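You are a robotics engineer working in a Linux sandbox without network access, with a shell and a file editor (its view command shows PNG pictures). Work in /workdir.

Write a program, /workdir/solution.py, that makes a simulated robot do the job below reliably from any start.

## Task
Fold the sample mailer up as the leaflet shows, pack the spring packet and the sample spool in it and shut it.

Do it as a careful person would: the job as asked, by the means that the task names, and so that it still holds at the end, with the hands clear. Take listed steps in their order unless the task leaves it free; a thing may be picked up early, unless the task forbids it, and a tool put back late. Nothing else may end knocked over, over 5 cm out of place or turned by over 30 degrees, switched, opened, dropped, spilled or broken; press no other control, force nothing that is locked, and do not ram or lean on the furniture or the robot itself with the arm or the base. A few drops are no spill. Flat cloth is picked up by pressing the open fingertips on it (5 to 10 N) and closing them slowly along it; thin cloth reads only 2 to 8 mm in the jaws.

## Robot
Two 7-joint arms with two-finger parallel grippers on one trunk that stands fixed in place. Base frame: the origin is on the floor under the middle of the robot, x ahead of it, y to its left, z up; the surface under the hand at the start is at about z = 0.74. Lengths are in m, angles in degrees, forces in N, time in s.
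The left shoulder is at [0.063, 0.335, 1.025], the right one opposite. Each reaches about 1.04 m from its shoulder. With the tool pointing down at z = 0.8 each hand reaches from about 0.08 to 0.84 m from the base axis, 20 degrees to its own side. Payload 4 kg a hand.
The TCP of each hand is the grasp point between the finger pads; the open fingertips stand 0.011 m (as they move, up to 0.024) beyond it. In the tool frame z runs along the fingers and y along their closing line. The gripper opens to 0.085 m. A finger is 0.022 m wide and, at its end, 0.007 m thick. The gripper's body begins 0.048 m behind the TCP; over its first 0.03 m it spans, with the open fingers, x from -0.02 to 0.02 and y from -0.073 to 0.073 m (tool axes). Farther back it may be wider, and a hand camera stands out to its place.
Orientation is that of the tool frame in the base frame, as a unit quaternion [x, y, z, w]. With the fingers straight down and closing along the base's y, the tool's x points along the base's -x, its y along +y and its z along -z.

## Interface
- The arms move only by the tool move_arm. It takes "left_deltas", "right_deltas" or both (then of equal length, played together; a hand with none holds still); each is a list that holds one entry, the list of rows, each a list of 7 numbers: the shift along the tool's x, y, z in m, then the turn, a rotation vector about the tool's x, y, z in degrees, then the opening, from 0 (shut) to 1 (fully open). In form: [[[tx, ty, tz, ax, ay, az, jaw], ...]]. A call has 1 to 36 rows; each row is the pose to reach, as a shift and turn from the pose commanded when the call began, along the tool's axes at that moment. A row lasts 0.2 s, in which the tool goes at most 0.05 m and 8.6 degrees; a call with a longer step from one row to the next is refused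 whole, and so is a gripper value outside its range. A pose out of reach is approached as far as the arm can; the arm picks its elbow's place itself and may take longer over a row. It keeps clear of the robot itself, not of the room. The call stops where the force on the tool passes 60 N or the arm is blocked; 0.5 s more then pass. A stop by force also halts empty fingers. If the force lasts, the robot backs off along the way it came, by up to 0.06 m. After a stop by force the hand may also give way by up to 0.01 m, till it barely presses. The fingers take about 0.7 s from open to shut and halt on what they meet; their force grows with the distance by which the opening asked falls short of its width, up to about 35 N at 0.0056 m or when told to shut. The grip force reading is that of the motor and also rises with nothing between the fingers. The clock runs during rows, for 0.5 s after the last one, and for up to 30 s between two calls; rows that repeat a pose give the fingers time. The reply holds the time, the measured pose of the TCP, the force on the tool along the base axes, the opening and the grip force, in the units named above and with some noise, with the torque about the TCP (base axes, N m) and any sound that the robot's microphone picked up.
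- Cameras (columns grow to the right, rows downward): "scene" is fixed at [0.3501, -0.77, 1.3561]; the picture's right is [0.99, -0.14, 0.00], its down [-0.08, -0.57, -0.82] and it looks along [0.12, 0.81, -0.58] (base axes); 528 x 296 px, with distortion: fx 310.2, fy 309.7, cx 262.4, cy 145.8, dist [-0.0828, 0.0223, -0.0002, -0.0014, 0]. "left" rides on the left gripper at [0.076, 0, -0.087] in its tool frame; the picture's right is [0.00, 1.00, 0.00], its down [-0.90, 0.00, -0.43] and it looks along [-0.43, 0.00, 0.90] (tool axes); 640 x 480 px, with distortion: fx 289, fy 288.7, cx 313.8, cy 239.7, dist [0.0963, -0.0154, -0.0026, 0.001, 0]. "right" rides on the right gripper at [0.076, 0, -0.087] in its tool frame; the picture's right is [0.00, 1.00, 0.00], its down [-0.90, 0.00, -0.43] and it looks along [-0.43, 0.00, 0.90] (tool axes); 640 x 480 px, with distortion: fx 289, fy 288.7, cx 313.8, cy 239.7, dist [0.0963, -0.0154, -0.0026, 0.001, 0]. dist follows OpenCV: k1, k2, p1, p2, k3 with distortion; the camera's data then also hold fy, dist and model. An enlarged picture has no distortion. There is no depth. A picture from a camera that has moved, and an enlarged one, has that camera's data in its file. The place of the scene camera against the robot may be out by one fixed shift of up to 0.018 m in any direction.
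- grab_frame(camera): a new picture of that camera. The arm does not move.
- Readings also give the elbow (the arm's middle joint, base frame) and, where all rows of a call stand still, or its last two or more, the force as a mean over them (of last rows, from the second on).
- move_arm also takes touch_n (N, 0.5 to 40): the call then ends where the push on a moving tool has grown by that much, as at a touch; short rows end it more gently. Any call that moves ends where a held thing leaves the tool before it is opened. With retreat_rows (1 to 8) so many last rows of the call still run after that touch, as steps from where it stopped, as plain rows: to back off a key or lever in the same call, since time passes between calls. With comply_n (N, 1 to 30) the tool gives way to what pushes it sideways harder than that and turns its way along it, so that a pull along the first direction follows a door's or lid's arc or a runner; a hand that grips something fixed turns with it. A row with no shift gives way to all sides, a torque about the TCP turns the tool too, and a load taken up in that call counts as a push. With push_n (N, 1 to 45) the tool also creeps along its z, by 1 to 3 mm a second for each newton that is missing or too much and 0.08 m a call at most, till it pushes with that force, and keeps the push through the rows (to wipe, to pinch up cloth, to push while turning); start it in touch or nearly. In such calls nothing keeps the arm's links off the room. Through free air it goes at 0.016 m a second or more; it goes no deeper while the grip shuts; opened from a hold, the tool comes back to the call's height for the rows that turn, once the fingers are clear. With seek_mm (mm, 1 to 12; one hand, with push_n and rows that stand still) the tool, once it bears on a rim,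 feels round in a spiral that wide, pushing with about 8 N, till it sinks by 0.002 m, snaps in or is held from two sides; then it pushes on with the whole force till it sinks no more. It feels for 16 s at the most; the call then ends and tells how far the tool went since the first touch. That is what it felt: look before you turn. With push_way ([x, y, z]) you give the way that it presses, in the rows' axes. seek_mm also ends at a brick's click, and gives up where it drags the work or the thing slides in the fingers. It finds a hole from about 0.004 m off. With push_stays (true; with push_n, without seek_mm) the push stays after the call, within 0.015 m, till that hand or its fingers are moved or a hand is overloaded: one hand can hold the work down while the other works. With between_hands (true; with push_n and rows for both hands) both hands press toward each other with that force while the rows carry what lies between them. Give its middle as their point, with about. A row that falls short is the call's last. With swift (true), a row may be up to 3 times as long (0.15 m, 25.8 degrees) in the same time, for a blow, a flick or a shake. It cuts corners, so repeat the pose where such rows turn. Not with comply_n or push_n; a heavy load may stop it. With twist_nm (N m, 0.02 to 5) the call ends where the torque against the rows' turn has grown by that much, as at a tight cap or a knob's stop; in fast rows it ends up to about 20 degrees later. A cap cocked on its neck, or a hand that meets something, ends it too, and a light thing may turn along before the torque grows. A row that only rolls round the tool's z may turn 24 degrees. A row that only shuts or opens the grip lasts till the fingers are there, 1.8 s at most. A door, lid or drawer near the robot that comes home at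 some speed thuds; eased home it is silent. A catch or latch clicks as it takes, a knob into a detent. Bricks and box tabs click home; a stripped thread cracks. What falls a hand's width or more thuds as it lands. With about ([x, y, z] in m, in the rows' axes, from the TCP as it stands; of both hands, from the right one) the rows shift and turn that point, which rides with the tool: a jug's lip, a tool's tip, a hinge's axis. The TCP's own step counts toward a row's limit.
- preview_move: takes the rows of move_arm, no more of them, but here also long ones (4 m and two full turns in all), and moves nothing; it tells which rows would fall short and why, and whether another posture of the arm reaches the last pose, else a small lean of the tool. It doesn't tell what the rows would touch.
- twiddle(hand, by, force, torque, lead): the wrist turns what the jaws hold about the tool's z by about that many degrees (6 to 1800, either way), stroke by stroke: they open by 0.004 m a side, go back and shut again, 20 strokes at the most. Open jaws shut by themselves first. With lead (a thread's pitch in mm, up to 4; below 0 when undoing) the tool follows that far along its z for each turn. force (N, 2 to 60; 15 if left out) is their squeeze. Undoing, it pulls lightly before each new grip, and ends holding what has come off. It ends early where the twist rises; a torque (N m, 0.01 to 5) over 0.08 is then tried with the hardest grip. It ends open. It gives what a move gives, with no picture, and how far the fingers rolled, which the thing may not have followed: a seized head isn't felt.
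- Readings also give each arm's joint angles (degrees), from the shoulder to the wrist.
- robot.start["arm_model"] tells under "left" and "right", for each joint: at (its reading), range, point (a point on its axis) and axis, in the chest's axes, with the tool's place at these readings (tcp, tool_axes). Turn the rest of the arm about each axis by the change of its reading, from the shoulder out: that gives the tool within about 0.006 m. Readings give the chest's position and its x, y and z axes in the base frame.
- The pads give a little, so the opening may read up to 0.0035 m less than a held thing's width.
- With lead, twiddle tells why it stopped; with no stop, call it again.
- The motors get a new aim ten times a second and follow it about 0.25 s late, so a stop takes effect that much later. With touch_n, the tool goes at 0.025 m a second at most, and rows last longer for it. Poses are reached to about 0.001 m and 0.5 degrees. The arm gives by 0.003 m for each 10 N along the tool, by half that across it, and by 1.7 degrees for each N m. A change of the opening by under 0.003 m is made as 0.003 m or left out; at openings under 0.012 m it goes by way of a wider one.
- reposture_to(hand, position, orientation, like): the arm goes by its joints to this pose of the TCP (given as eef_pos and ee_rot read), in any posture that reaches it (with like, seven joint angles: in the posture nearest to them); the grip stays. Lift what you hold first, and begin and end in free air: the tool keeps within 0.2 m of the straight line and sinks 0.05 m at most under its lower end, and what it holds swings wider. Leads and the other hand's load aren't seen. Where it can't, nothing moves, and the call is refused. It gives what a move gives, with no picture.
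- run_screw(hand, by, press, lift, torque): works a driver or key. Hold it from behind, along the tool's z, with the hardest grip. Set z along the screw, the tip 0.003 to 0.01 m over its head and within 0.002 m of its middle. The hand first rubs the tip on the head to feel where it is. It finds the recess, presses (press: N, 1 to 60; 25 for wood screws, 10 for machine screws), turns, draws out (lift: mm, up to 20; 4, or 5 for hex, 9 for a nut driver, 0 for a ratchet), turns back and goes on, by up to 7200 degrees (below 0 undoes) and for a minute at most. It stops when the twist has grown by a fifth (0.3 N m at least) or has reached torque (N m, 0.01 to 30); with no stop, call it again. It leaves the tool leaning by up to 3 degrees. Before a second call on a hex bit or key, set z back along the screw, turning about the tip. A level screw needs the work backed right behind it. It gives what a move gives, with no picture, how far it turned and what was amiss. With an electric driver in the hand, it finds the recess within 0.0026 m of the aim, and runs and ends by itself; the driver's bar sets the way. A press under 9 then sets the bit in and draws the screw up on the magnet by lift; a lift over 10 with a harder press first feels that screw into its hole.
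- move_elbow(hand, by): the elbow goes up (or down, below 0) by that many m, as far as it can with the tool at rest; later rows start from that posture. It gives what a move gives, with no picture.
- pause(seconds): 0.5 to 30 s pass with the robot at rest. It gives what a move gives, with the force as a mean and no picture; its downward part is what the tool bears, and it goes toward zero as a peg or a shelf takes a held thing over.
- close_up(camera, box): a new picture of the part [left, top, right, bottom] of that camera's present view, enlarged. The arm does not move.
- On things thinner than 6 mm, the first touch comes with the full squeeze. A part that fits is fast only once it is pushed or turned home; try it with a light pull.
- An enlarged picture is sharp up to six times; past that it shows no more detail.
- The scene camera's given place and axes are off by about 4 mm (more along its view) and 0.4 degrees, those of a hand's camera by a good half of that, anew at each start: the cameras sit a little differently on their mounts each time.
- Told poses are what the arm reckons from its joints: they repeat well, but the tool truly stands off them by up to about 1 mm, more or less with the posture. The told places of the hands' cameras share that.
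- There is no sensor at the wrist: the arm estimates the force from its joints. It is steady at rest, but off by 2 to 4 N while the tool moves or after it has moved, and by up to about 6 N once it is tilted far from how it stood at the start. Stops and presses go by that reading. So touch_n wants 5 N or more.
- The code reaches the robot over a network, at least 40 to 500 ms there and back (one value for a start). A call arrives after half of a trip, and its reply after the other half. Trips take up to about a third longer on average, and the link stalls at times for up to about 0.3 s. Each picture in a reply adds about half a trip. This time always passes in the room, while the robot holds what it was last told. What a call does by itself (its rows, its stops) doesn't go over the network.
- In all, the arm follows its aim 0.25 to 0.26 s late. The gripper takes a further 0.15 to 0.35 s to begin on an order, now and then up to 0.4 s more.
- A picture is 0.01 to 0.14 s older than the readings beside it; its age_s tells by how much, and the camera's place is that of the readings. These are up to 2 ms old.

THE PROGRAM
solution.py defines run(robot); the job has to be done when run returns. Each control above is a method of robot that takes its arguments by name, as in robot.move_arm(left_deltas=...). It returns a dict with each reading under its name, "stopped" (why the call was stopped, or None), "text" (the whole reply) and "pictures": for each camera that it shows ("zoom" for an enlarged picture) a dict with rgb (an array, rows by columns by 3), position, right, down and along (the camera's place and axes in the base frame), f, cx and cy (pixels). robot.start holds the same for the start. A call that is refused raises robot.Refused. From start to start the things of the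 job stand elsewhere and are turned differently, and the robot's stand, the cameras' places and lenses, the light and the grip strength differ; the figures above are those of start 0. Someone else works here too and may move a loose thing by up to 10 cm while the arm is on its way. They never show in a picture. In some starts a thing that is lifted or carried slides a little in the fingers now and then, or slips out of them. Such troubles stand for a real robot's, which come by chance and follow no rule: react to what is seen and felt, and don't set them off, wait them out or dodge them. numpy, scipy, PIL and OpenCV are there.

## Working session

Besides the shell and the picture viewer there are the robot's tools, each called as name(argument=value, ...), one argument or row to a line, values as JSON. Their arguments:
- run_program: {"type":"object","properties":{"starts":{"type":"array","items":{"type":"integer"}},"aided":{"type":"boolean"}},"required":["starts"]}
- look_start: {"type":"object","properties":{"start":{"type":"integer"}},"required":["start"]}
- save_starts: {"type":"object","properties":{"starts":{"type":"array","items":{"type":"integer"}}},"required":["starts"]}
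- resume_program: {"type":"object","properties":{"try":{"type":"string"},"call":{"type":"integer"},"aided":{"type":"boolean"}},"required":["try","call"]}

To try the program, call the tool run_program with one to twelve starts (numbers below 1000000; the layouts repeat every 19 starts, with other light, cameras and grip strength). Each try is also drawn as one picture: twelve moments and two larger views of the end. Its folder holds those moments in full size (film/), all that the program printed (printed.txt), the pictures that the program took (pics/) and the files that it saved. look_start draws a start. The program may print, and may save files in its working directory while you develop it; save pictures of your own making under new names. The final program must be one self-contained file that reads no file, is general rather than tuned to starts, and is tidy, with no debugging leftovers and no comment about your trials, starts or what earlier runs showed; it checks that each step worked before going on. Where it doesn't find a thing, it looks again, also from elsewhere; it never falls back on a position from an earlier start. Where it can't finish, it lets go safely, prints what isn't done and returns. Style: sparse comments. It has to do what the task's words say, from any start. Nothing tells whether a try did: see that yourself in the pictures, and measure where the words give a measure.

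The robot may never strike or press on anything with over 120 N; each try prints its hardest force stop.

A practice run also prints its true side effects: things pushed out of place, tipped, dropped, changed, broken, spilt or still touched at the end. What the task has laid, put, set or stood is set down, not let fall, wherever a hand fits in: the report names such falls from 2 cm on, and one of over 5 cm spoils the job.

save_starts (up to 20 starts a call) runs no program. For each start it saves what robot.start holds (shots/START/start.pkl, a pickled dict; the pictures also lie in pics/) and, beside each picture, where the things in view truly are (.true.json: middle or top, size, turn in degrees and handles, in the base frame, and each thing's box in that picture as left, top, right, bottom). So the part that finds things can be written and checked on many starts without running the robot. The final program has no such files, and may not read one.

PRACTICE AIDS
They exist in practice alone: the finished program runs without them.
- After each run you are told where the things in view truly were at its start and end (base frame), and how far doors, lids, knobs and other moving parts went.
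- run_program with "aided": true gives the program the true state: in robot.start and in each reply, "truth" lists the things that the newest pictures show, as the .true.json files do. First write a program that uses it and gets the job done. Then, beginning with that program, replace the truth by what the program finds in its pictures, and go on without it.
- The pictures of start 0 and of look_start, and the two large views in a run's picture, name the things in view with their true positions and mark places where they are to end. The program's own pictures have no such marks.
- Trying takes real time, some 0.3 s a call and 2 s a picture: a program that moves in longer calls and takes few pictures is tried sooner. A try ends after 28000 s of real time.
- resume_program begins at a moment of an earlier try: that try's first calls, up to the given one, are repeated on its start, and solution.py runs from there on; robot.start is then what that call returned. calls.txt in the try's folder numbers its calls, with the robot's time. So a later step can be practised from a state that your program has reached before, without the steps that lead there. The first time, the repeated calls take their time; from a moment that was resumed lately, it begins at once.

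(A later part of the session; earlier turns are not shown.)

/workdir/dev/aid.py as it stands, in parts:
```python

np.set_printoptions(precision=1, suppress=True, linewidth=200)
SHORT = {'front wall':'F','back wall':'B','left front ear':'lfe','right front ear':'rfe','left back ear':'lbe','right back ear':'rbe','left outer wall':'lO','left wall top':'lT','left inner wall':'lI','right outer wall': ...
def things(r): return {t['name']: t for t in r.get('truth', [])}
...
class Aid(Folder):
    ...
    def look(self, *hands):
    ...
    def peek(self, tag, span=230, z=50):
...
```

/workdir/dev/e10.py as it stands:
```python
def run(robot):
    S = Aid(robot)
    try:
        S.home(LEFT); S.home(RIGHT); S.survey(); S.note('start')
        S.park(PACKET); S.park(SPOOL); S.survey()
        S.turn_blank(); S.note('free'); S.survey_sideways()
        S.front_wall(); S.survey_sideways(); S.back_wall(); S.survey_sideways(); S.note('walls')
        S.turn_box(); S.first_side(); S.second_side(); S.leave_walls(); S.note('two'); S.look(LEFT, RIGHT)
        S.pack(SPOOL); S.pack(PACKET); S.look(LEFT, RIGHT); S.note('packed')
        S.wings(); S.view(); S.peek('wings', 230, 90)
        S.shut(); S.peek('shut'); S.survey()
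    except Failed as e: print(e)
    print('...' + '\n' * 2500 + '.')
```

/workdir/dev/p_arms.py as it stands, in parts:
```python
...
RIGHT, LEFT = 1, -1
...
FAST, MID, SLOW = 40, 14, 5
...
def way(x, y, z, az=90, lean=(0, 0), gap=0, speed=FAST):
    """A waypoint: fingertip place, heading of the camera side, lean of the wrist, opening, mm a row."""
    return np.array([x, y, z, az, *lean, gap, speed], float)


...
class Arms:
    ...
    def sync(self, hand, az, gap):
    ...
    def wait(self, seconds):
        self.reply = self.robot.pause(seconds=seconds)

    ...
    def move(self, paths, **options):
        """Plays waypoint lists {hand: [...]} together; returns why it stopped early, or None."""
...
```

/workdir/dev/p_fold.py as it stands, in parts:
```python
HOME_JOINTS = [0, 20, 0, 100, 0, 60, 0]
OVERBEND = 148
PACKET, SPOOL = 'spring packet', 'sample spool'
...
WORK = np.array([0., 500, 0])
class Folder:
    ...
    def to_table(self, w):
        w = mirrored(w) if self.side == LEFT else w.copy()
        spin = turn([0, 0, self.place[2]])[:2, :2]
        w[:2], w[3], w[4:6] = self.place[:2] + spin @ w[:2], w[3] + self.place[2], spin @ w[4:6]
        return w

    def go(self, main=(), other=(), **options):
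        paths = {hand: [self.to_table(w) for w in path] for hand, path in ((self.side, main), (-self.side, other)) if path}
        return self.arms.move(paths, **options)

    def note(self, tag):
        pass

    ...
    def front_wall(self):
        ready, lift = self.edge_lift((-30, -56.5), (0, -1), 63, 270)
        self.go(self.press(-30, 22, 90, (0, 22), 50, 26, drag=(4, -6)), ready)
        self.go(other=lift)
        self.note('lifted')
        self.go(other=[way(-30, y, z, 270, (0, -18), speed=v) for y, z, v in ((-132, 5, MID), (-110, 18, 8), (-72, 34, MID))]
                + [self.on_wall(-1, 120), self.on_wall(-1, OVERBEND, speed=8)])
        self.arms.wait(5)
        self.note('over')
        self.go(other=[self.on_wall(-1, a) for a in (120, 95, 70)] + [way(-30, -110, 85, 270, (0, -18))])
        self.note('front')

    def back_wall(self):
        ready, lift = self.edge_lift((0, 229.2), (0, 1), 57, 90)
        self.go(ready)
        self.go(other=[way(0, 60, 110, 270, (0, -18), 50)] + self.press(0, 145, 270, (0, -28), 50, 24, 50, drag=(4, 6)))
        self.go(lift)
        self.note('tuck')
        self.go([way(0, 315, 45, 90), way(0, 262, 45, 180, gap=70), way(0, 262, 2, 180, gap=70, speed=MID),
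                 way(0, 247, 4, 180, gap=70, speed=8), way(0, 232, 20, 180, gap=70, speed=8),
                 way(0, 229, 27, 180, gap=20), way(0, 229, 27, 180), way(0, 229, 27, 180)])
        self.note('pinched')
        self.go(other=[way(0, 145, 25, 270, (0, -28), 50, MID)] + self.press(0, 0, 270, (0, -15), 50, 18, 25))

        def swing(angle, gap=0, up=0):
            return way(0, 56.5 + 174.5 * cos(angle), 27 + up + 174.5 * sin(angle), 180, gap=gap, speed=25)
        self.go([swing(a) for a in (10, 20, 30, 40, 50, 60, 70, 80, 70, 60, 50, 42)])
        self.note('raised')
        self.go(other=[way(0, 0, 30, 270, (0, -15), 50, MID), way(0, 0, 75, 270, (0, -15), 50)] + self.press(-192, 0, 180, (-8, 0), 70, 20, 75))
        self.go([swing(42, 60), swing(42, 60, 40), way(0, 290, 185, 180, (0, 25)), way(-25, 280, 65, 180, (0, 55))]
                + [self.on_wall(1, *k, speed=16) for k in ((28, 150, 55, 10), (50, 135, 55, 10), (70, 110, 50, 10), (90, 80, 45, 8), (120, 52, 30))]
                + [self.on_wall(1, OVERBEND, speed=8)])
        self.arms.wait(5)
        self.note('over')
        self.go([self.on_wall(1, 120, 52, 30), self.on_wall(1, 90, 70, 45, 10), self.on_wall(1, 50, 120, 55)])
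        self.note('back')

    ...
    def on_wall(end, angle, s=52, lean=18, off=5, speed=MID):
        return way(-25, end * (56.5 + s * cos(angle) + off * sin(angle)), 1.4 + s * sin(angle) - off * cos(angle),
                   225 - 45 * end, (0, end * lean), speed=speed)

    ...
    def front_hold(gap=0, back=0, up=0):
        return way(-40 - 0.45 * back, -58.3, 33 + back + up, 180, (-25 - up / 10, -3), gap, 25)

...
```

```bash
cd /workdir/dev; cat > e11.py <<'EOF'


def run(robot):
    S = Aid(robot)
    A = S.arms
    A.sync(RIGHT, 0, 85); A.sync(LEFT, 180, 85)
    S.look(LEFT, RIGHT); S.side = RIGHT; S.note('begin'); print(S.place)
    S.go([way(0, 300, 250, 180, (0, 40))], [S.front_hold(50, 55), S.front_hold(50)]); S.note('near')
    S.go(other=[S.front_hold()] * 3); S.note('grip')
    begin = S.place.copy()
    for part in range(4):
        path = []
        for k in range(3 * part + 1, 3 * part + 4):
            S.place = begin + (WORK - begin) * k / 12
            path.append(S.to_table(S.front_hold()))
        A.move({-S.side: path}); S.note('turn')
    for k in range(4):
        A.wait(0.5); S.note('wait')
    S.peek('peek', 300, 100)
EOF
cat p_arms.py p_fold.py aid.py e11.py > ../solution.py
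```

```text
(no output)
```

resume_program(
  try="033_start9",
  call=50,
  aided=true,
)

```text
start 9: the program ran to its end; ended at 168 s after 14 calls; force stops 0; side effects: sm box front is still touched; picture: runs/034_start9/film.png
truly, at the start (base frame, m): sample mailer middle [0.615, -0.087, 0.741], turned 114.0 degrees; spring packet middle [0.459, -0.356, 0.749], turned -21.0 degrees; sample mailer inside top [0.611, -0.089, 0.743], turned 114.0 degrees; sample spool middle [0.446, 0.083, 0.749], turned -117.0 degrees; sample mailer left lid wing middle [0.497, -0.254, 0.741], turned to 0.0 degrees (shut 90.0, open 0.0); sample mailer left back ear middle [0.582, -0.227, 0.741], turned to 0.0 degrees (shut 90.0, open 0.0); sample mailer left inner wall middle [0.693, -0.265, 0.741], turned to 0.0 degrees (shut 90.0, open 0.0); sample mailer left wall top middle [0.679, -0.233, 0.741], turned to 0.0 degrees (shut 90.0, open 0.0); sample mailer left outer wall middle [0.665, -0.201, 0.741], turned to -0.0 degrees (shut 90.0, open 0.0); sample mailer lid middle [0.455, -0.158, 0.741], turned to -0.0 degrees (shut 90.0, open 0.0); sample mailer tuck flap middle [0.379, -0.191, 0.741], turned to -0.0 degrees (shut 90.0, open 0.0); sample mailer back wall middle [0.534, -0.123, 0.741], turned to -0.0 degrees (shut 90.0, open 0.0); sample mailer right inner wall middle [0.536, 0.09, 0.741], turned to 0.0 degrees (shut 90.0, open 0.0); sample mailer right wall top middle [0.55, 0.059, 0.741], turned to 0.0 degrees (shut 90.0, open 0.0); sample mailer right back ear middle [0.489, -0.017, 0.741], turned to 0.0 degrees (shut 90.0, open 0.0); sample mailer right outer wall middle [0.564, 0.027, 0.741], turned to -0.0 degrees (shut 90.0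, open 0.0)
truly, at the end (base frame, m): sample mailer middle [0.501, 0.002, 0.742], turned -89.0 degrees; spring packet middle [0.5, -0.449, 0.749], turned 0.0 degrees; sample mailer inside top [0.505, 0.002, 0.743], turned -89.0 degrees; sample spool middle [0.499, 0.451, 0.749], turned -117.0 degrees; sample mailer front wall middle [0.443, 0.001, 0.773], turned to 87.0 degrees (shut 90.0, open 0.0); sample mailer left front ear middle [0.437, 0.116, 0.771], turned to -8.8 degrees (shut 90.0, open 0.0); sample mailer left outer wall middle [0.499, 0.127, 0.742], turned to 0.3 degrees (shut 90.0, open 0.0); sample mailer back wall middle [0.566, 0.003, 0.772], turned to 73.9 degrees (shut 90.0, open 0.0); sample mailer left wall top middle [0.499, 0.162, 0.742], turned to -0.2 degrees (shut 90.0, open 0.0); sample mailer left back ear middle [0.565, 0.118, 0.77], turned to -0.8 degrees (shut 90.0, open 0.0); sample mailer left inner wall middle [0.498, 0.196, 0.742], turned to 0.2 degrees (shut 90.0, open 0.0); sample mailer right front ear middle [0.441, -0.114, 0.772], turned to -8.8 degrees (shut 90.0, open 0.0); sample mailer lid middle [0.59, 0.003, 0.855], turned to 0.1 degrees (shut 90.0, open 0.0); sample mailer left lid wing middle [0.589, 0.108, 0.855], turned to 0.2 degrees (shut 90.0, open 0.0); sample mailer right outer wall middle [0.503, -0.123, 0.742], turned to -0.0 degrees (shut 90.0, open 0.0); sample mailer right back ear middle [0.568, -0.112, 0.771], turned to -0.8 degrees (shut 90.0, open 0.0)
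truly, parts that move: sample mailer left lid wing turns from 90 (shut) to 0 (open) degrees: 0 at the start, 0 to 0.2 on the way, 0.2 at the end; sample mailer left back ear turns from 90 (shut) to 0 (open) degrees: 0 at the start, -10.5 to 0.1 on the way, -0.8 at the end; sample mailer left inner wall turns from 90 (shut) to 0 (open) degrees: 0 at the start, 0 to 0.8 on the way, 0.2 at the end; sample mailer left wall top turns from 90 (shut) to 0 (open) degrees: 0 at the start, -0.2 to 0.1 on the way, -0.2 at the end; sample mailer left outer wall turns from 90 (shut) to 0 (open) degrees: -0 at the start, -1.1 to 0.3 on the way, 0.3 at the end; sample mailer lid turns from 90 (shut) to 0 (open) degrees: -0 at the start, -0 to 3.9 on the way, 0.1 at the end; sample mailer tuck flap turns from 90 (shut) to 0 (open) degrees: -0 at the start, -0 to 90.2 on the way, 38.6 at the end; sample mailer back wall turns from 90 (shut) to 0 (open) degrees: -0 at the start, -0.1 to 141.2 on the way, 73.9 at the end
begin t=149 F=84 B=80 lfe=-9 rfe=-9 K=39 off [0. 0. 0.]  FL 0 -1 1 FR 1 0 0 g 85.0 85.0
[-48.6 436.6 -91.5]
near t=154  off [-0.1  0.1  0.1]  FL 1 2 1 FR -1 -1 1 g 50.2 0.0
grip t=156 F=87 B=80 off [-0.1  1.3  0.8]  FL 0 2 4 FR -1 -1 1 g 2.7 0.0
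turn t=158 B=76 off [0.8 1.3 0.5]  FL 1 1 4 FR 0 -1 1 g 3.0 0.0
turn t=160  off [-1.   0.8  0.6]  FL -1 0 2 FR 0 -1 1 g 3.0 0.0
turn t=161 B=74 off [-1.2  0.5  0.5]  FL 0 -1 4 FR 0 -1 1 g 2.7 0.0
turn t=163  off [-1.8  0.8  0.6]  FL -1 1 6 FR 0 -1 1 g 3.0 0.0
wait t=164  off [-1.9  1.2  0.8]  FL -1 1 6 FR 0 -1 1 g 3.0 0.0
wait t=165  off [-1.8  1.   0.7]  FL -1 1 6 FR 0 -1 1 g 3.0 0.0
wait t=166  off [-1.8  0.8  0.7]  FL -1 1 6 FR 0 -1 1 g 3.0 0.0
wait t=168  off [-1.6  0.8  0.6]  FL -1 1 6 FR 0 -1 1 g 2.7 0.0
peek t=168  off [-1.6  0.8  0.6]  FL -1 1 6 FR 0 -1 1 g 2.7 0.0
```

View /workdir/runs/034_start9/film.png

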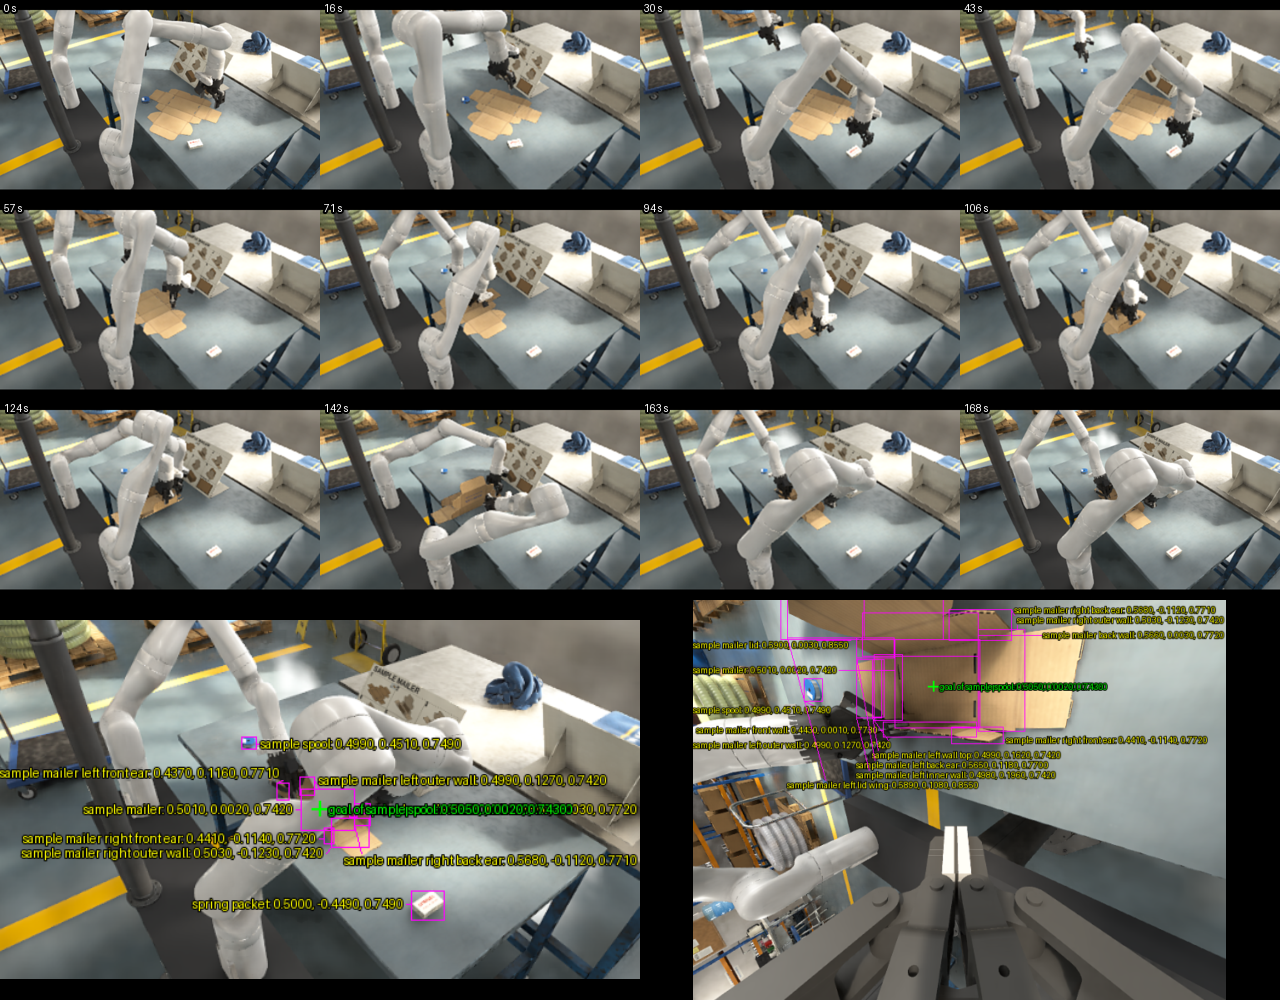

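```bash
cd /workdir/dev
cat > e11.py <<'EOF'


def run(robot):
    S = Aid(robot)
    A = S.arms
    def B(tag):
        th = things(A.reply); print(tag, *[f"{v}={th['sample mailer '+k]['now']}" for k, v in SHORT.items() if v in ('F','B','L') and 'sample mailer '+k in th], end=' | ')
    A.sync(RIGHT, 0, 85); A.sync(LEFT, 180, 85)
    S.look(LEFT, RIGHT); S.side = RIGHT
    S.go([way(0, 300, 250, 180, (0, 40))], [S.front_hold(50, 55), S.front_hold(50)] + [S.front_hold()] * 3); B('grip')
    begin = S.place.copy()
    for part in range(4):
        path = []
        for k in range(12 * part + 1, 12 * part + 13):
            S.place = begin + (WORK - begin) * k / 48
            path.append(S.to_table(S.front_hold()))
        A.move({-S.side: path}); B('turn')
    print()
    def far(a, x=74, v=8): return way(x, 58 + 130 / np.tan(np.radians(a)) - 35, 130, 180, (85, 0), 70, v)
    def near(a, x=74, v=8): return way(x, 55 + 130 / np.tan(np.radians(a)) + 35, 130, 180, (85, 0), 70, v)
    S.go([far(68, 190, FAST), far(68, 74, FAST)]); B('in'); print()
    for a in (82, 86, 90, 94, 98, 102):
        S.go([far(a)]); B('push'); S.go([far(a - 22)]); B('rest'); print()
    for a in (86, 82, 78):
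        S.go([near(a)]); B('pull'); S.go([near(a + 15)]); B('rest'); print()
    for f, a in ((far, 102), (near, 77), (far, 94), (near, 82), (far, 90)):
        S.go([f(a)]); B('wig'); S.go([far(72)]); B('rest'); print()
    S.go([far(72, 190, FAST)])
    for k in range(2):
        S.go(other=[S.front_hold(up=28)]); B('tilt'); S.go(other=[S.front_hold()]); B('down'); print()
EOF
cat p_arms.py p_fold.py aid.py e11.py > ../solution.py
```

```text
(no output)
```

resume_program(
  try="033_start9",
  call=50,
  aided=true,
)

```text
start 9: the program ran to its end; ended at 232 s after 41 calls; force stops 0; side effects: sm box front is still touched; picture: runs/035_start9/film.png
truly, at the start (base frame, m): sample mailer middle [0.615, -0.087, 0.741], turned 114.0 degrees; spring packet middle [0.459, -0.356, 0.749], turned -21.0 degrees; sample mailer inside top [0.611, -0.089, 0.743], turned 114.0 degrees; sample spool middle [0.446, 0.083, 0.749], turned -117.0 degrees; sample mailer left lid wing middle [0.497, -0.254, 0.741], turned to 0.0 degrees (shut 90.0, open 0.0); sample mailer left back ear middle [0.582, -0.227, 0.741], turned to 0.0 degrees (shut 90.0, open 0.0); sample mailer left inner wall middle [0.693, -0.265, 0.741], turned to 0.0 degrees (shut 90.0, open 0.0); sample mailer left wall top middle [0.679, -0.233, 0.741], turned to 0.0 degrees (shut 90.0, open 0.0); sample mailer left outer wall middle [0.665, -0.201, 0.741], turned to -0.0 degrees (shut 90.0, open 0.0); sample mailer lid middle [0.455, -0.158, 0.741], turned to -0.0 degrees (shut 90.0, open 0.0); sample mailer tuck flap middle [0.379, -0.191, 0.741], turned to -0.0 degrees (shut 90.0, open 0.0); sample mailer back wall middle [0.534, -0.123, 0.741], turned to -0.0 degrees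 (shut 90.0, open 0.0); sample mailer right inner wall middle [0.536, 0.09, 0.741], turned to 0.0 degrees (shut 90.0, open 0.0); sample mailer right wall top middle [0.55, 0.059, 0.741], turned to 0.0 degrees (shut 90.0, open 0.0); sample mailer right back ear middle [0.489, -0.017, 0.741], turned to 0.0 degrees (shut 90.0, open 0.0); sample mailer right outer wall middle [0.564, 0.027, 0.741], turned to -0.0 degrees (shut 90.0, open 0.0)
truly, at the end (base frame, m): sample mailer middle [0.5, 0.001, 0.742], turned -89.0 degrees; spring packet middle [0.5, -0.449, 0.749], turned 0.0 degrees; sample mailer inside top [0.504, 0.001, 0.743], turned -89.0 degrees; sample spool middle [0.499, 0.451, 0.749], turned -117.0 degrees; sample mailer front wall middle [0.441, 0.0, 0.773], turned to 87.0 degrees (shut 90.0, open 0.0); sample mailer left front ear middle [0.436, 0.115, 0.771], turned to -8.8 degrees (shut 90.0, open 0.0); sample mailer right lid wing middle [0.586, -0.103, 0.856], turned to 1.5 degrees (shut 90.0, open 0.0); sample mailer left outer wall middle [0.498, 0.126, 0.742], turned to 0.8 degrees (shut 90.0, open 0.0); sample mailer back wall middle [0.564, 0.002, 0.772], turned to 75.5 degrees (shut 90.0, open 0.0); sample mailer left wall top middle [0.497, 0.161, 0.742], turned to -0.1 degrees (shut 90.0, open 0.0); sample mailer right back ear middle [0.566, -0.113, 0.771], turned to -0.8 degrees (shut 90.0, open 0.0); sample mailer left back ear middle [0.562, 0.117, 0.771], turned to -0.8 degrees (shut 90.0, open 0.0); sample mailer right inner wall middle [0.502, -0.193, 0.742], turned to 0.0 degrees (shut 90.0, open 0.0); sample mailer right wall top middle [0.502, -0.159, 0.742], turned to 0.0 degrees (shut 90.0, open 0.0); sample mailer left inner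 wall middle [0.497, 0.195, 0.743], turned to 0.1 degrees (shut 90.0, open 0.0); sample mailer lid middle [0.585, 0.002, 0.856], turned to 0.8 degrees (shut 90.0, open 0.0)
truly, parts that move: sample mailer left lid wing turns from 90 (shut) to 0 (open) degrees: 0 at the start, 0 to 0.2 on the way, 0.2 at the end; sample mailer left back ear turns from 90 (shut) to 0 (open) degrees: 0 at the start, -0.8 to 0 on the way, -0.8 at the end; sample mailer left inner wall turns from 90 (shut) to 0 (open) degrees: 0 at the start, 0 to 0.2 on the way, 0.1 at the end; sample mailer left wall top turns from 90 (shut) to 0 (open) degrees: 0 at the start, -0.2 to 0 on the way, -0.1 at the end; sample mailer left outer wall turns from 90 (shut) to 0 (open) degrees: -0 at the start, -0 to 1.6 on the way, 0.8 at the end; sample mailer lid turns from 90 (shut) to 0 (open) degrees: -0 at the start, -0 to 0.9 on the way, 0.8 at the end; sample mailer tuck flap turns from 90 (shut) to 0 (open) degrees: -0 at the start, -0 to 38.6 on the way, 38.6 at the end; sample mailer back wall turns from 90 (shut) to 0 (open) degrees: -0 at the start, -0 to 103.9 on the way, 75.5 at the end
grip F=86.8 B=79.6 L=0.8 | turn F=86.5 B=77.3 L=0.7 | turn F=86.9 B=76.5 L=0.6 | turn F=86.7 B=75.5 L=0.6 | turn F=86.7 B=74.7 L=0.5 | 
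in F=86.8 B=74.3 L=0.5 | 
push F=86.8 B=86.4 L=0.5 | rest F=86.7 B=79.5 L=0.5 | 
push F=86.9 B=89.7 L=0.5 | rest F=86.7 B=79.8 L=0.5 | 
push F=86.9 B=93.2 L=0.5 | rest F=86.7 B=80.1 L=0.5 | 
push F=87.4 B=96.8 L=0.5 | rest F=86.6 B=80.3 L=0.5 | 
push F=88.0 B=100.5 L=0.5 | rest F=86.6 B=81.0 L=0.5 | 
push F=88.6 B=103.9 L=0.7 | rest F=86.6 B=84.2 L=0.8 | 
pull F=86.6 B=79.8 L=0.8 | rest F=86.6 B=79.5 L=0.8 | 
pull F=86.6 B=77.1 L=0.8 | rest F=86.7 B=76.9 L=0.8 | 
pull F=86.6 B=73.5 L=0.8 | rest F=86.7 B=73.4 L=0.8 | 
wig F=88.7 B=103.8 L=0.8 | rest F=86.6 B=80.3 L=0.8 | 
wig F=86.6 B=72.2 L=0.8 | rest F=86.8 B=76.9 L=0.8 | 
wig F=87.2 B=96.8 L=0.8 | rest F=86.6 B=80.3 L=0.8 | 
wig F=86.6 B=77.5 L=0.8 | rest F=86.6 B=77.3 L=0.8 | 
wig F=86.8 B=93.2 L=0.8 | rest F=86.6 B=80.3 L=0.8 | 
tilt F=74.6 B=76.6 | down F=87.2 B=75.9 L=0.8 | 
tilt F=74.7 B=75.7 | down F=87.0 B=75.5 L=0.8 |
```

```bash
cd /workdir
grep -v '^$' runs/032_start*/printed.txt | cut -c1-150 | head -70; sed -n '/^def run/,$p' runs/032_start*/solution.py
```

```text
rest0 74.0
137 0 max 140.2 ear -9.2 F [-8.9 -0.7  5.7] tip [-65.7 466.3  39.8] rest 74.4 ear -1.0
137 2 max 141.0 ear -12.7 F [-2.9 -0.8  3.1] tip [-62.9 466.4  40. ] rest 80.8 ear -1.0
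137 8 max 140.6 ear -11.7 F [-3.5  2.3  4.2] tip [-62.9 466.6  40.4] rest 83.4 ear -1.1
150 0 max 147.0 ear -25.3 F [-13.8  -3.5   8.6] tip [-61.6 466.3  33.4] rest 84.7 ear -10.7
150 2 max 150.1 ear -40.5 F [-3.9  0.9  5.7] tip [-56.5 467.2  31.8] rest 87.9 ear -17.8
150 8 max 151.0 ear -44.9 F [-4.1  0.3  5.7] tip [-56.3 466.8  31. ] rest 90.1 ear -23.2
160 3 max 158.5 ear -69.9 F [-6.   1.2  7.8] tip [-52.3 467.5  24.2] rest 93.8 ear -36.8
later 93.7
ear 84.3 46.6
back 11.2 36.5
def run(robot):
    S = Aid(robot); S.side=RIGHT; S.look(); S.arms.sync(LEFT,180,0)
    A = lambda n='front wall': things(S.arms.reply)['sample mailer '+n]['now']
    def at(a,s=52,v=14,off=5): return way(-30,-56.5-s*cos(a)-off*sin(a),1.4+s*sin(a)-off*cos(a),270,(0,-18),0,v)
    def wait(t): S.arms.reply=robot.pause(seconds=t)
    out=[at(120),at(95),at(60)]
    S.go(other=out); print('rest0',A())
    for a,t in ((137,0),(137,2),(137,8),(150,0),(150,2),(150,8),(160,3)):
        S.go(other=[at(95),at(120),at(a,v=8)])
        if t: wait(t)
        m=A(); e=A('right front ear'); f=S.arms.force(LEFT); z=S.arms.tip(LEFT)
        S.go(other=out); print(a,t,'max',m,'ear',e,'F',f,'tip',z,'rest',A(),'ear',A('right front ear'))
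    wait(15); print('later',A())
    P=lambda x,y,z,v=14: way(x,y,z,270,(0,0),0,v)
    S.go(other=[P(-30,-130,90,40),P(125,-115,90,40),P(125,-115,30),P(125,-55,30),P(110,-30,30),P(80,-25,30)]); wait(3); m=A('right front ear')
    S.go(other=[P(135,-40,30),P(135,-40,90)]); print('ear',m,A('right front ear'))
    S.go(other=[P(-30,-35,90),P(-30,-35,45),P(-30,-75,38),P(-30,-100,15)]); wait(3); m=A()
    S.go(other=[P(-30,-75,38),P(-30,-35,45),P(-30,-35,90)]); print('back',m,A())
```

```bash
cd /workdir/dev; python3 - <<'EOF'
s=open('p_fold.py').read()
s=s.replace("OVERBEND = 148","OVERBEND = {-1: 154, 1: 159}")
s=s.replace("self.on_wall(-1, OVERBEND,","self.on_wall(-1, OVERBEND[-1],").replace("self.on_wall(1, OVERBEND,","self.on_wall(1, OVERBEND[1],")
s=s.replace("self.arms.wait(5)","self.arms.wait(12)")
open('p_fold.py','w').write(s)
s=open('aid.py').read()
s=s.replace("np.set_printoptions","import builtins\ndef print(*a, **k):\n    with open('log.txt', 'a') as f: builtins.print(*a, file=f, **k)\nnp.set_printoptions",1)
open('aid.py','w').write(s)
s=open('e10.py').read()
s=s.replace("    print('...' + '\\n' * 2500 + '.')","")
open('e10.py','w').write(s)
EOF
cat > last.sh <<'EOF'
#!/bin/bash
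# last.sh [first line] [width] : logs of the newest run
n=$(ls /workdir/runs | tail -1 | cut -d_ -f1)
for d in /workdir/runs/${n}_*; do echo "== $(basename $d)"; cat $d/log.txt $d/printed.txt 2>/dev/null | grep -v '^$' | grep -v 'left the tool' | tail -n +${1:-1} | cut -c1-${2:-170}; done
EOF
tail -3 e10.py; cat p_arms.py p_fold.py aid.py e10.py > ../solution.py
```

```text
        S.shut(); S.peek('shut'); S.survey()
    except Failed as e: print(e)
```

run_program(
  starts=[2,9],
  aided=true,
)

```text
start 2: the program ran to its end; ended at 228 s after 71 calls; force stops 0; side effects: sm box left dust is still touched; sm box lid is still touched; sm box flap is still touched; picture: runs/036_start2/film.png
truly, at the start (base frame, m): sample mailer middle [0.361, -0.114, 0.741], turned -79.0 degrees; spring packet middle [0.561, -0.376, 0.749], turned 77.0 degrees; sample mailer inside top [0.365, -0.113, 0.743], turned -79.0 degrees; sample spool middle [0.584, 0.118, 0.749], turned -2.0 degrees; sample mailer right inner wall middle [0.398, -0.305, 0.741], turned to 0.0 degrees (shut 90.0, open 0.0); sample mailer right wall top middle [0.391, -0.271, 0.741], turned to 0.0 degrees (shut 90.0, open 0.0); sample mailer right outer wall middle [0.385, -0.237, 0.741], turned to -0.0 degrees (shut 90.0, open 0.0); sample mailer left back ear middle [0.424, 0.015, 0.741], turned to 0.0 degrees (shut 90.0, open 0.0); sample mailer left lid wing middle [0.512, 0.022, 0.741], turned to 0.0 degrees (shut 90.0, open 0.0); sample mailer right back ear middle [0.468, -0.21, 0.741], turned to 0.0 degrees (shut 90.0, open 0.0); sample mailer left inner wall middle [0.324, 0.076, 0.741], turned to 0.0 degrees (shut 90.0, open 0.0); sample mailer left wall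 top middle [0.33, 0.043, 0.741], turned to 0.0 degrees (shut 90.0, open 0.0); sample mailer right front ear middle [0.298, -0.243, 0.741], turned to -0.0 degrees (shut 90.0, open 0.0); sample mailer left outer wall middle [0.337, 0.009, 0.741], turned to -0.0 degrees (shut 90.0, open 0.0); sample mailer back wall middle [0.447, -0.097, 0.741], turned to -0.0 degrees (shut 90.0, open 0.0); sample mailer lid middle [0.532, -0.081, 0.741], turned to -0.0 degrees (shut 90.0, open 0.0)
truly, at the end (base frame, m): sample mailer middle [0.441, -0.059, 0.752], turned 48.0 degrees; sample mailer inside top [0.438, -0.056, 0.754], turned 48.0 degrees; sample spool middle [0.499, 0.448, 0.749], turned -2.0 degrees; sample mailer back wall middle [0.405, -0.031, 0.781], turned to 112.0 degrees (shut 90.0, open 0.0); sample mailer lid middle [0.418, -0.056, 0.863], turned to -7.2 degrees (shut 90.0, open 0.0); sample mailer front wall middle [0.506, -0.118, 0.752], turned to 0.6 degrees (shut 90.0, open 0.0); sample mailer left outer wall middle [0.357, -0.151, 0.741], turned to 6.6 degrees (shut 90.0, open 0.0); sample mailer right outer wall middle [0.524, 0.033, 0.766], turned to -0.0 degrees (shut 90.0, open 0.0); sample mailer right lid wing middle [0.488, 0.022, 0.875], turned to 0.2 degrees (shut 90.0, open 0.0); sample mailer right back ear middle [0.478, 0.056, 0.795], turned to -11.3 degrees (shut 90.0, open 0.0); sample mailer right front ear middle [0.582, -0.032, 0.766], turned to 0.0 degrees (shut 90.0, open 0.0); sample mailer tuck flap middle [0.436, -0.083, 0.937], turned to 24.5 degrees (shut 90.0, open 0.0); sample mailer right wall top middle [0.547, 0.059, 0.77], turned to -0.1 degrees (shut 90.0, open 0.0); sample mailer left inner wall middle [0.311, -0.202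, 0.742], turned to 0.0 degrees (shut 90.0, open 0.0); sample mailer right inner wall middle [0.57, 0.084, 0.774], turned to 0.1 degrees (shut 90.0, open 0.0); leaflet middle [0.832, -0.135, 0.873], turned -81.0 degrees
truly, parts that move: sample mailer right inner wall turns from 90 (shut) to 0 (open) degrees: 0 at the start, 0 to 0.4 on the way, 0.1 at the end; sample mailer right wall top turns from 90 (shut) to 0 (open) degrees: 0 at the start, -0.2 to 0.1 on the way, -0.1 at the end; sample mailer right outer wall turns from 90 (shut) to 0 (open) degrees: -0 at the start, -0.5 to 0.1 on the way, -0 at the end; sample mailer left back ear turns from 90 (shut) to 0 (open) degrees: 0 at the start, -25.8 to 0.1 on the way, -11.3 at the end; sample mailer left lid wing turns from 90 (shut) to 0 (open) degrees: 0 at the start, -35.3 to 0.2 on the way, -35.3 at the end; sample mailer right back ear turns from 90 (shut) to 0 (open) degrees: 0 at the start, -25.8 to 0.1 on the way, -11.3 at the end; sample mailer left inner wall turns from 90 (shut) to 0 (open) degrees: 0 at the start, 0 to 0 on the way, 0 at the end; sample mailer left wall top turns from 90 (shut) to 0 (open) degrees: 0 at the start, 0 to 0.1 on the way, 0 at the end

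start 9: the program ran to its end; ended at 396 s after 122 calls; force stops 0; side effects: none; picture: runs/036_start9/film.png
truly, at the start (base frame, m): sample mailer middle [0.615, -0.087, 0.741], turned 114.0 degrees; spring packet middle [0.459, -0.356, 0.749], turned -21.0 degrees; sample mailer inside top [0.611, -0.089, 0.743], turned 114.0 degrees; sample spool middle [0.446, 0.083, 0.749], turned -117.0 degrees; sample mailer left lid wing middle [0.497, -0.254, 0.741], turned to 0.0 degrees (shut 90.0, open 0.0); sample mailer left back ear middle [0.582, -0.227, 0.741], turned to 0.0 degrees (shut 90.0, open 0.0); sample mailer left inner wall middle [0.693, -0.265, 0.741], turned to 0.0 degrees (shut 90.0, open 0.0); sample mailer left wall top middle [0.679, -0.233, 0.741], turned to 0.0 degrees (shut 90.0, open 0.0); sample mailer left outer wall middle [0.665, -0.201, 0.741], turned to -0.0 degrees (shut 90.0, open 0.0); sample mailer lid middle [0.455, -0.158, 0.741], turned to -0.0 degrees (shut 90.0, open 0.0); sample mailer tuck flap middle [0.379, -0.191, 0.741], turned to -0.0 degrees (shut 90.0, open 0.0); sample mailer back wall middle [0.534, -0.123, 0.741], turned to -0.0 degrees (shut 90.0, open 0.0); sample mailer right inner wall middle [0.536, 0.09, 0.741], turned to 0.0 degrees (shut 90.0, open 0.0); sample mailer right wall top middle [0.55, 0.059, 0.741], turned to 0.0 degrees (shut 90.0, open 0.0); sample mailer right back ear middle [0.489, -0.017, 0.741], turned to 0.0 degrees (shut 90.0, open 0.0); sample mailer right outer wall middle [0.564, 0.027, 0.741], turned to -0.0 degrees (shut 90.0, open 0.0)
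truly, at the end (base frame, m): sample mailer middle [0.531, -0.05, 0.741], turned -85.0 degrees; spring packet middle [0.541, -0.097, 0.752], turned 2.0 degrees; sample mailer inside top [0.535, -0.049, 0.743], turned -85.0 degrees; sample spool middle [0.516, 0.149, 0.749], turned -103.0 degrees; sample mailer tuck flap middle [0.529, -0.05, 0.923], turned to 39.6 degrees (shut 90.0, open 0.0); sample mailer right lid wing middle [0.555, -0.128, 0.849], turned to 93.8 degrees (shut 90.0, open 0.0); sample mailer lid middle [0.57, -0.046, 0.857], turned to 18.6 degrees (shut 90.0, open 0.0); sample mailer left lid wing middle [0.541, 0.029, 0.849], turned to 100.8 degrees (shut 90.0, open 0.0); sample mailer right wall top middle [0.539, -0.139, 0.805], turned to 83.4 degrees (shut 90.0, open 0.0); sample mailer right front ear middle [0.508, -0.142, 0.772], turned to 89.5 degrees (shut 90.0, open 0.0); sample mailer left wall top middle [0.524, 0.04, 0.805], turned to 80.5 degrees (shut 90.0, open 0.0); sample mailer right inner wall middle [0.539, -0.136, 0.774], turned to 95.9 degrees (shut 90.0, open 0.0); sample mailer right outer wall middle [0.54, -0.143, 0.773], turned to 89.6 degrees (shut 90.0, open 0.0); sample mailer front wall middle [0.475, -0.055, 0.773], turned to 90.2 degrees (shut 90.0, open 0.0); sample mailer left front ear middle [0.492, 0.037, 0.772], turned to 89.5 degrees (shut 90.0, open 0.0); sample mailer left outer wall middle [0.523, 0.044, 0.773], turned to 89.6 degrees (shut 90.0, open 0.0)
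truly, parts that move: sample mailer left lid wing turns from 90 (shut) to 0 (open) degrees: 0 at the start, -0.2 to 172 on the way, 100.8 at the end; sample mailer left back ear turns from 90 (shut) to 0 (open) degrees: 0 at the start, -25.9 to 167.8 on the way, 89.5 at the end; sample mailer left inner wall turns from 90 (shut) to 0 (open) degrees: 0 at the start, -1.5 to 99.1 on the way, 98.7 at the end; sample mailer left wall top turns from 90 (shut) to 0 (open) degrees: 0 at the start, -1.6 to 99.1 on the way, 80.5 at the end; sample mailer left outer wall turns from 90 (shut) to 0 (open) degrees: -0 at the start, -1.9 to 90.4 on the way, 89.6 at the end; sample mailer lid turns from 90 (shut) to 0 (open) degrees: -0 at the start, -1.4 to 23 on the way, 18.6 at the end; sample mailer tuck flap turns from 90 (shut) to 0 (open) degrees: -0 at the start, -0 to 90.1 on the way, 39.6 at the end; sample mailer back wall turns from 90 (shut) to 0 (open) degrees: -0 at the start, -0 to 147 on the way, 90.2 at the end
```

```bash
cd /workdir; dev/last.sh 7
```

```text
== 036_start2
lifted t=69  off [-6.2  0.4 -0.6]  FL 5 2 14 FR -1 0 0 g 59.2 0.0
over t=86  off [-6.5  0.4 -0.8]  FL 4 1 13 FR -1 -1 2 g 59.2 0.0
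front t=88  off [-6.5  0.4 -0.8]  FL 4 1 13 FR 0 0 1 g 59.2 0.0
tuck t=104 K=25 off [-0.9  1.   0.1]  FL 0 0 0 FR 16 -8 43 g 0.0 53.6
pinched t=111 K=90 off [-1.1  1.   0.1]  FL -3 -1 4 FR 15 -8 43 g 3.0 53.6
raised t=120 B=41 L=3 K=45 off [-0.4  1.   0.2]  FL 4 1 -2 FR 2 -6 36 g 3.3 52.9
over t=149 B=147 lbe=-26 rbe=-26 L=1 K=38 off [10.9  3.8  2.9]  FL 0 2 11 FR 3 -4 25 g 0.0 72.9
back t=152 B=87 lbe=-11 rbe=-11 off [10.9  3.8  2.9]  FL 2 -1 1 FR 3 -4 26 g 0.0 72.9
walls t=158  off [0. 0. 0.]  FL 0 0 1 FR -1 1 0 g 85.0 85.0
turned t=170  off [ 48.8 -62.4  92.5]  FL 1 0 1 FR -2 -2 1 g 0.0 0.0
ear t=178  off [ 48.8 -62.4  92.5]  FL 2 0 1 FR -2 -2 1 g 11.5 0.0
ear t=187  off [ 48.8 -62.4  92.5]  FL 1 -1 1 FR -2 -2 1 g 12.6 0.0
under t=194  off [ 48.8 -62.4  92.5]  FL 1 -1 0 FR -2 -2 1 g 0.0 0.0
raised t=197  off [ 48.8 -62.4  92.5]  FL 2 -1 2 FR -2 -1 1 g 0.0 0.0
flat t=210 B=91 lW=-2 off [41.5 -1.9 34.7]  FL -4 -3 3 FR 2 2 1 g 44.8 0.0
down t=213 B=104 L=-4 lW=-15 K=31 off [35.   6.  36.4]  FL -14 -28 36 FR 16 27 -12 g 34.4 0.0
seat t=216 B=101 L=-0 K=30 off [33.8  4.5 37.1]  FL -19 -16 33 FR 14 23 -11 g 11.8 0.0
seat t=218 B=103 L=-3 K=33 off [33.6  4.1 37.2]  FL -16 -18 33 FR 14 20 -11 g 0.0 0.0
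   ! 222.6 left hand out of reach, approached as far as the arm can: row 10 (row 10: the arm would meet the other arm; short by 0.003 m and 4.0 degrees)
   ! 223.8 left hand out of reach, approached as far as the arm can: row 1 (row 1: the arm would meet the other arm; short by 0.011 m and 4.0 degrees)
seat t=224 B=113 lO=6 L=-10 lW=-34 K=30 off [10.2  3.4 45.5] tilt 6 FL -13 -20 29 FR 16 22 -8 g 11.1 0.0
   ! 225.3 left hand out of reach, approached as far as the arm can: row 2 (row 2: the arm would meet the other arm; short by 0.004 m and 1.0 degrees)
seat t=225 K=29 off [10.   3.4 45.6] tilt 6 FL -14 -20 31 FR 15 23 -8 g 10.0 0.0
   ! 226.8 left hand out of reach, approached as far as the arm can: row 2 (row 2: the arm would meet the other arm; short by 0.004 m and 1.0 degrees)
   ! 228.1 left hand out of reach, approached as far as the arm can: row 1 (row 1: the arm would meet the other arm; short by 0.006 m and 6.0 degrees)
seat t=228 B=112 L=-7 lW=-35 K=24 off [10.   3.2 45.2] tilt 7 FL -13 -22 28 FR 17 22 -8 g 10.0 0.0
the tabs of a side wall did not click home
== 036_start9
lifted t=71 F=24 off [-0.8  0.2 -0.1]  FL 2 0 0 FR 16 -8 49 g 0.0 53.2
over t=87 F=149 lfe=-37 rfe=-37 off [-0.8  0.2 -0.1]  FL -7 0 6 FR 16 -8 49 g 0.0 53.2
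front t=90 F=89 lfe=-19 rfe=-19 off [-0.8  0.5  0.2]  FL 0 1 0 FR 16 -8 49 g 0.0 53.2
tuck t=106 K=24 off [ 0.7  0.4 -0.2]  FL -15 -6 43 FR 1 0 1 g 53.2 0.0
pinched t=113 K=90 off [ 0.7  0.4 -0.2]  FL -14 -6 42 FR 6 1 0 g 53.2 2.7
raised t=122 B=39 L=4 K=47 off [-0.6  1.4 -0.3]  FL -3 -7 38 FR 1 2 1 g 51.7 2.7
over t=150 B=147 lbe=-26 rbe=-26 L=1 K=39 off [-8.7  3.6 -2.4]  FL -2 -4 27 FR 4 -1 10 g 71.8 0.0
back t=154 B=87 lbe=-11 rbe=-11 off [-8.7  3.6 -2.4]  FL -3 -4 27 FR -1 -1 0 g 71.8 0.0
walls t=161  off [0. 0. 0.]  FL 1 1 -1 FR 1 0 -1 g 85.0 85.0
turned t=172 F=87 B=81 L=0 off [0.1 0.8 0.7]  FL 0 1 3 FR 0 -1 1 g 2.7 0.0
ear t=185 B=85 rbe=160 off [-0.4  0.6  0.7]  FL -1 0 1 FR 2 -2 1 g 2.7 12.5
ear t=194 B=83 rfe=168 rbe=93 off [0.6 0.1 0.3]  FL 0 -2 2 FR 0 -1 2 g 3.0 12.2
under t=201 F=75 rfe=89 lO=2 rO=2 off [ 2.1 -0.7  0.6] tilt 12 FL 1 0 2 FR 2 -2 0 g 2.7 0.0
raised t=204 F=87 lO=1 rO=68 rT=8 rI=7 off [-1.   1.2  1.2]  FL 0 -1 2 FR 3 -2 -1 g 2.7 0.0
flat t=208 rfe=90 rO=90 rT=83 rI=27 off [ 1.  -0.4 -0.5]  FL 1 -1 3 FR 2 -1 7 g 2.7 45.6
down t=211 B=85 rbe=91 rT=92 rI=64 off [ 0.5 -0.6 -0.3]  FL 2 -1 2 FR 2 0 4 g 2.7 33.1
seat t=214 rbe=90 rT=70 rI=108 off [ 0.5 -2.4 -0.6]  FL -1 -3 1 FR 0 2 2 g 2.7 12.5
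seat t=216 rT=73 off [ 0.7 -2.4 -0.6]  FL -1 -2 1 FR 3 2 4 g 2.7 9.5
   ! 224.5 heard: click, click
seat t=226 F=88 B=88 rT=85 rI=95 off [ 0.  -1.6 -0.2] tilt 1 FL -2 -3 2 FR 5 2 1 g 2.7 10.6
free t=234 rI=96 off [-0.1 -0.9 -0.2]  FL 0 0 6 FR 1 -1 0 g 45.2 9.1
ear t=239 lfe=164 off [-0.  -1.6  0.2]  FL 1 2 4 FR 1 0 0 g 12.2 9.1
ear t=248 lfe=87 lbe=168 off [ 0.3  0.3 -0.5]  FL 1 -1 4 FR 0 1 0 g 12.2 9.1
under t=255 lO=-2 lT=-2 lI=-2 off [ 1.6 -1.8  0.4] tilt 9 FL 0 0 3 FR 0 0 0 g 0.0 9.1
raised t=259 lbe=89 lO=68 lT=8 lI=7 off [ 0.2 -0.6 -0.3]  FL -2 0 2 FR 2 0 0 g 0.0 9.1
flat t=263 lfe=90 lbe=90 lO=90 lT=99 lI=10 off [-0.3 -0.3  0. ]  FL 0 -1 6 FR 1 0 0 g 45.6 9.1
down t=267 lI=56 off [-0.5 -0.2  0.1]  FL 1 0 1 FR 2 0 -1 g 33.1 9.1
   ! 270.8 heard: click, click
seat t=271 lT=80 lI=99 off [ 0.1 -0.3  0.6]  FL 2 0 -1 FR 2 0 3 g 10.6 9.1
two t=274 rT=84 K=38 off [-2.6  0.4  0.1]  FL 1 0 2 FR -1 0 -1 g 85.0 85.0
picked t=280 B=89 off [0. 0. 0.]  FL 1 2 0 FR 0 0 0 g 46.4 85.0
lowered t=287  off [10.4  5.  -3.8]  FL 1 1 0 FR 0 0 0 g 46.4 85.0
picked t=298 L=-1 K=35 off [0. 0. 0.]  FL 1 -1 0 FR 1 -1 -2 g 84.7 41.0
lowered t=305  off [-0.6  3.4  1.8]  FL 2 -1 0 FR 1 -1 0 g 84.7 41.0
packed t=309  off [0. 0. 0.]  FL 2 -1 0 FR 1 0 0 g 84.7 85.0
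tuck t=329 F=90 L=4 K=39 off [-0.4 -4.   1. ]  FL -1 1 10 FR -1 -3 0 g 0.0 2.7
wing t=344 L=-0 lW=172 off [ 1.7 -0.4 -1.3] tilt 1 FL -2 -1 4 FR 3 -1 2 g 6.8 3.0
one wing t=351 lW=101 off [ 0.7 -2.4 -0.1]  FL 0 0 4 FR 1 -1 1 g 2.7 2.7
wing t=362 rW=172 off [-0.2 -0.4  1. ] tilt 1 FL -1 2 4 FR 2 -5 -1 g 3.0 6.8
wings t=368 L=-1 rW=94 off [0. 0. 0.]  FL -1 0 3 FR 1 0 1 g 2.7 85.0
half t=375 lW=106 K=48 off [-7.1  7.9  4.9] tilt 6 FL -14 -2 8 FR 16 -2 6 g 4.2 47.5
free t=378 L=23 lW=101 K=40 off [-30.7  -3.6  -0.2]  FL 0 -1 1 FR 1 -3 0 g 0.0 46.4
in t=382 B=91 off [-32.6  -4.8  -0.4]  FL 0 -1 1 FR 0 -1 1 g 0.0 37.2
held t=387 L=18 off [49.9 28.1  7.8]  FL 1 0 2 FR 0 -2 0 g 0.0 50.5
pressed t=389  off [46.9 25.8  6.8]  FL 1 -1 3 FR 0 -1 0 g 0.0 50.5
end t=392  off [46.9 25.1  7. ]  FL -1 -1 3 FR 0 -2 1 g 0.0 50.5
shut t=392  off [46.9 25.1  7. ]  FL -1 -1 3 FR 0 -2 1 g 0.0 50.5
```

```bash
cd /workdir; head -9 runs/036_start2/log.txt | cut -c1-200; grep -n '!' runs/036_start9/log.txt | cut -c1-150; sed -n 86,122p runs/036_start9/calls.txt | tr '\n' ';'; ls runs/036_start9/pics runs/036_start9/film
```

```text
start t=16  off [0. 0. 0.]  FL -1 1 -1 FR -2 0 1 g 85.0 85.0
picked t=24  off [-0.  -0.1  0. ]  FL -1 0 0 FR -1 0 0 g 85.0 41.1
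picked t=34  off [0. 0. 0.]  FL 1 1 0 FR -1 -1 -1 g 52.2 79.9
caged t=48  off [ 1.3  0.1 -0.2]  FL -2 2 1 FR 4 -2 4 g 0.0 0.0
turned t=52  off [-68.1  74.6  79.3]  FL -2 -1 -1 FR 1 2 1 g 0.0 0.0
free t=55  off [0.6 0.4 0.4]  FL 2 2 1 FR -1 0 0 g 0.0 0.0
lifted t=69  off [-6.2  0.4 -0.6]  FL 5 2 14 FR -1 0 0 g 59.2 0.0
over t=86  off [-6.5  0.4 -0.8]  FL 4 1 13 FR -1 -1 2 g 59.2 0.0
front t=88  off [-6.5  0.4 -0.8]  FL 4 1 13 FR 0 0 1 g 59.2 0.0
10:   ! 90.8 stopped in row 3 (right hand): the held thing left the tool; the commanded pose is now the measured one
13:   ! 114.6 stopped in row 4 (left hand): the held thing left the tool; the commanded pose is now the measured one
15:   ! 123.7 stopped in row 4 (left hand): the held thing left the tool; the commanded pose is now the measured one
18:   ! 155.5 stopped in row 3 (left hand): the held thing left the tool; the commanded pose is now the measured one
29:   ! 224.5 heard: click, click
38:   ! 270.0 stopped in row 12 (left hand): the held thing left the tool; the commanded pose is now the measured one
39:   ! 270.8 heard: click, click
86 276.8 s grab_frame;87 280.0 s move_arm;88 283.0 s move_arm;89 287.0 s move_arm;90 290.7 s move_arm;91 293.6 s move_arm;92 293.7 s grab_frame;93 297.6 s move_arm;94 300.6 s move_arm;95 304.6 s move_arm;96 309.0 s move_arm;97 309.1 s grab_frame;98 309.2 s grab_frame;99 316.4 s move_arm;100 324.2 s move_arm;101 329.0 s move_arm;102 332.6 s move_arm;103 343.7 s move_arm;104 347.0 s move_arm;105 351.1 s move_arm;106 355.3 s move_arm;107 362.0 s move_arm;108 364.8 s move_arm;109 367.7 s move_arm;110 367.8 s grab_frame;111 367.9 s close_up;112 374.8 s move_arm;113 377.7 s move_arm;114 381.6 s move_arm;115 384.2 s move_arm;116 386.8 s move_arm;117 389.1 s move_arm;118 392.1 s move_arm;119 392.2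 s close_up;120 395.8 s move_arm;121 395.9 s grab_frame;122 396.0 s grab_frame;runs/036_start9/film:
00_0s.png
01_25s.png
02_45s.png
03_71s.png
04_101s.png
05_137s.png
06_161s.png
07_196s.png
08_239s.png
09_287s.png
10_344s.png
11_396s.png

runs/036_start9/pics:
000_left.json
000_left.png
000_right.json
000_right.png
000_scene.json
000_scene.png
006_left.json
006_left.png
007_right.json
007_right.png
009_right.json
009_right.png
016_left.json
016_left.png
023_left.json
023_left.png
024_right.json
024_right.png
031_left.json
031_left.png
032_right.json
032_right.png
043_left.json
043_left.png
044_right.json
044_right.png
066_left.json
066_left.png
067_right.json
067_right.png
081_right.json
081_right.png
101_left.json
101_left.png
108_left.json
108_left.png
109_right.json
109_right.png
111_left.json
111_left.png
118_right.json
118_right.png
124_left.json
124_left.png
125_right.json
125_right.png
140_right.json
140_right.png
141_zoom.json
141_zoom.png
150_zoom.json
150_zoom.png
152_left.json
152_left.png
153_right.json
153_right.png
```

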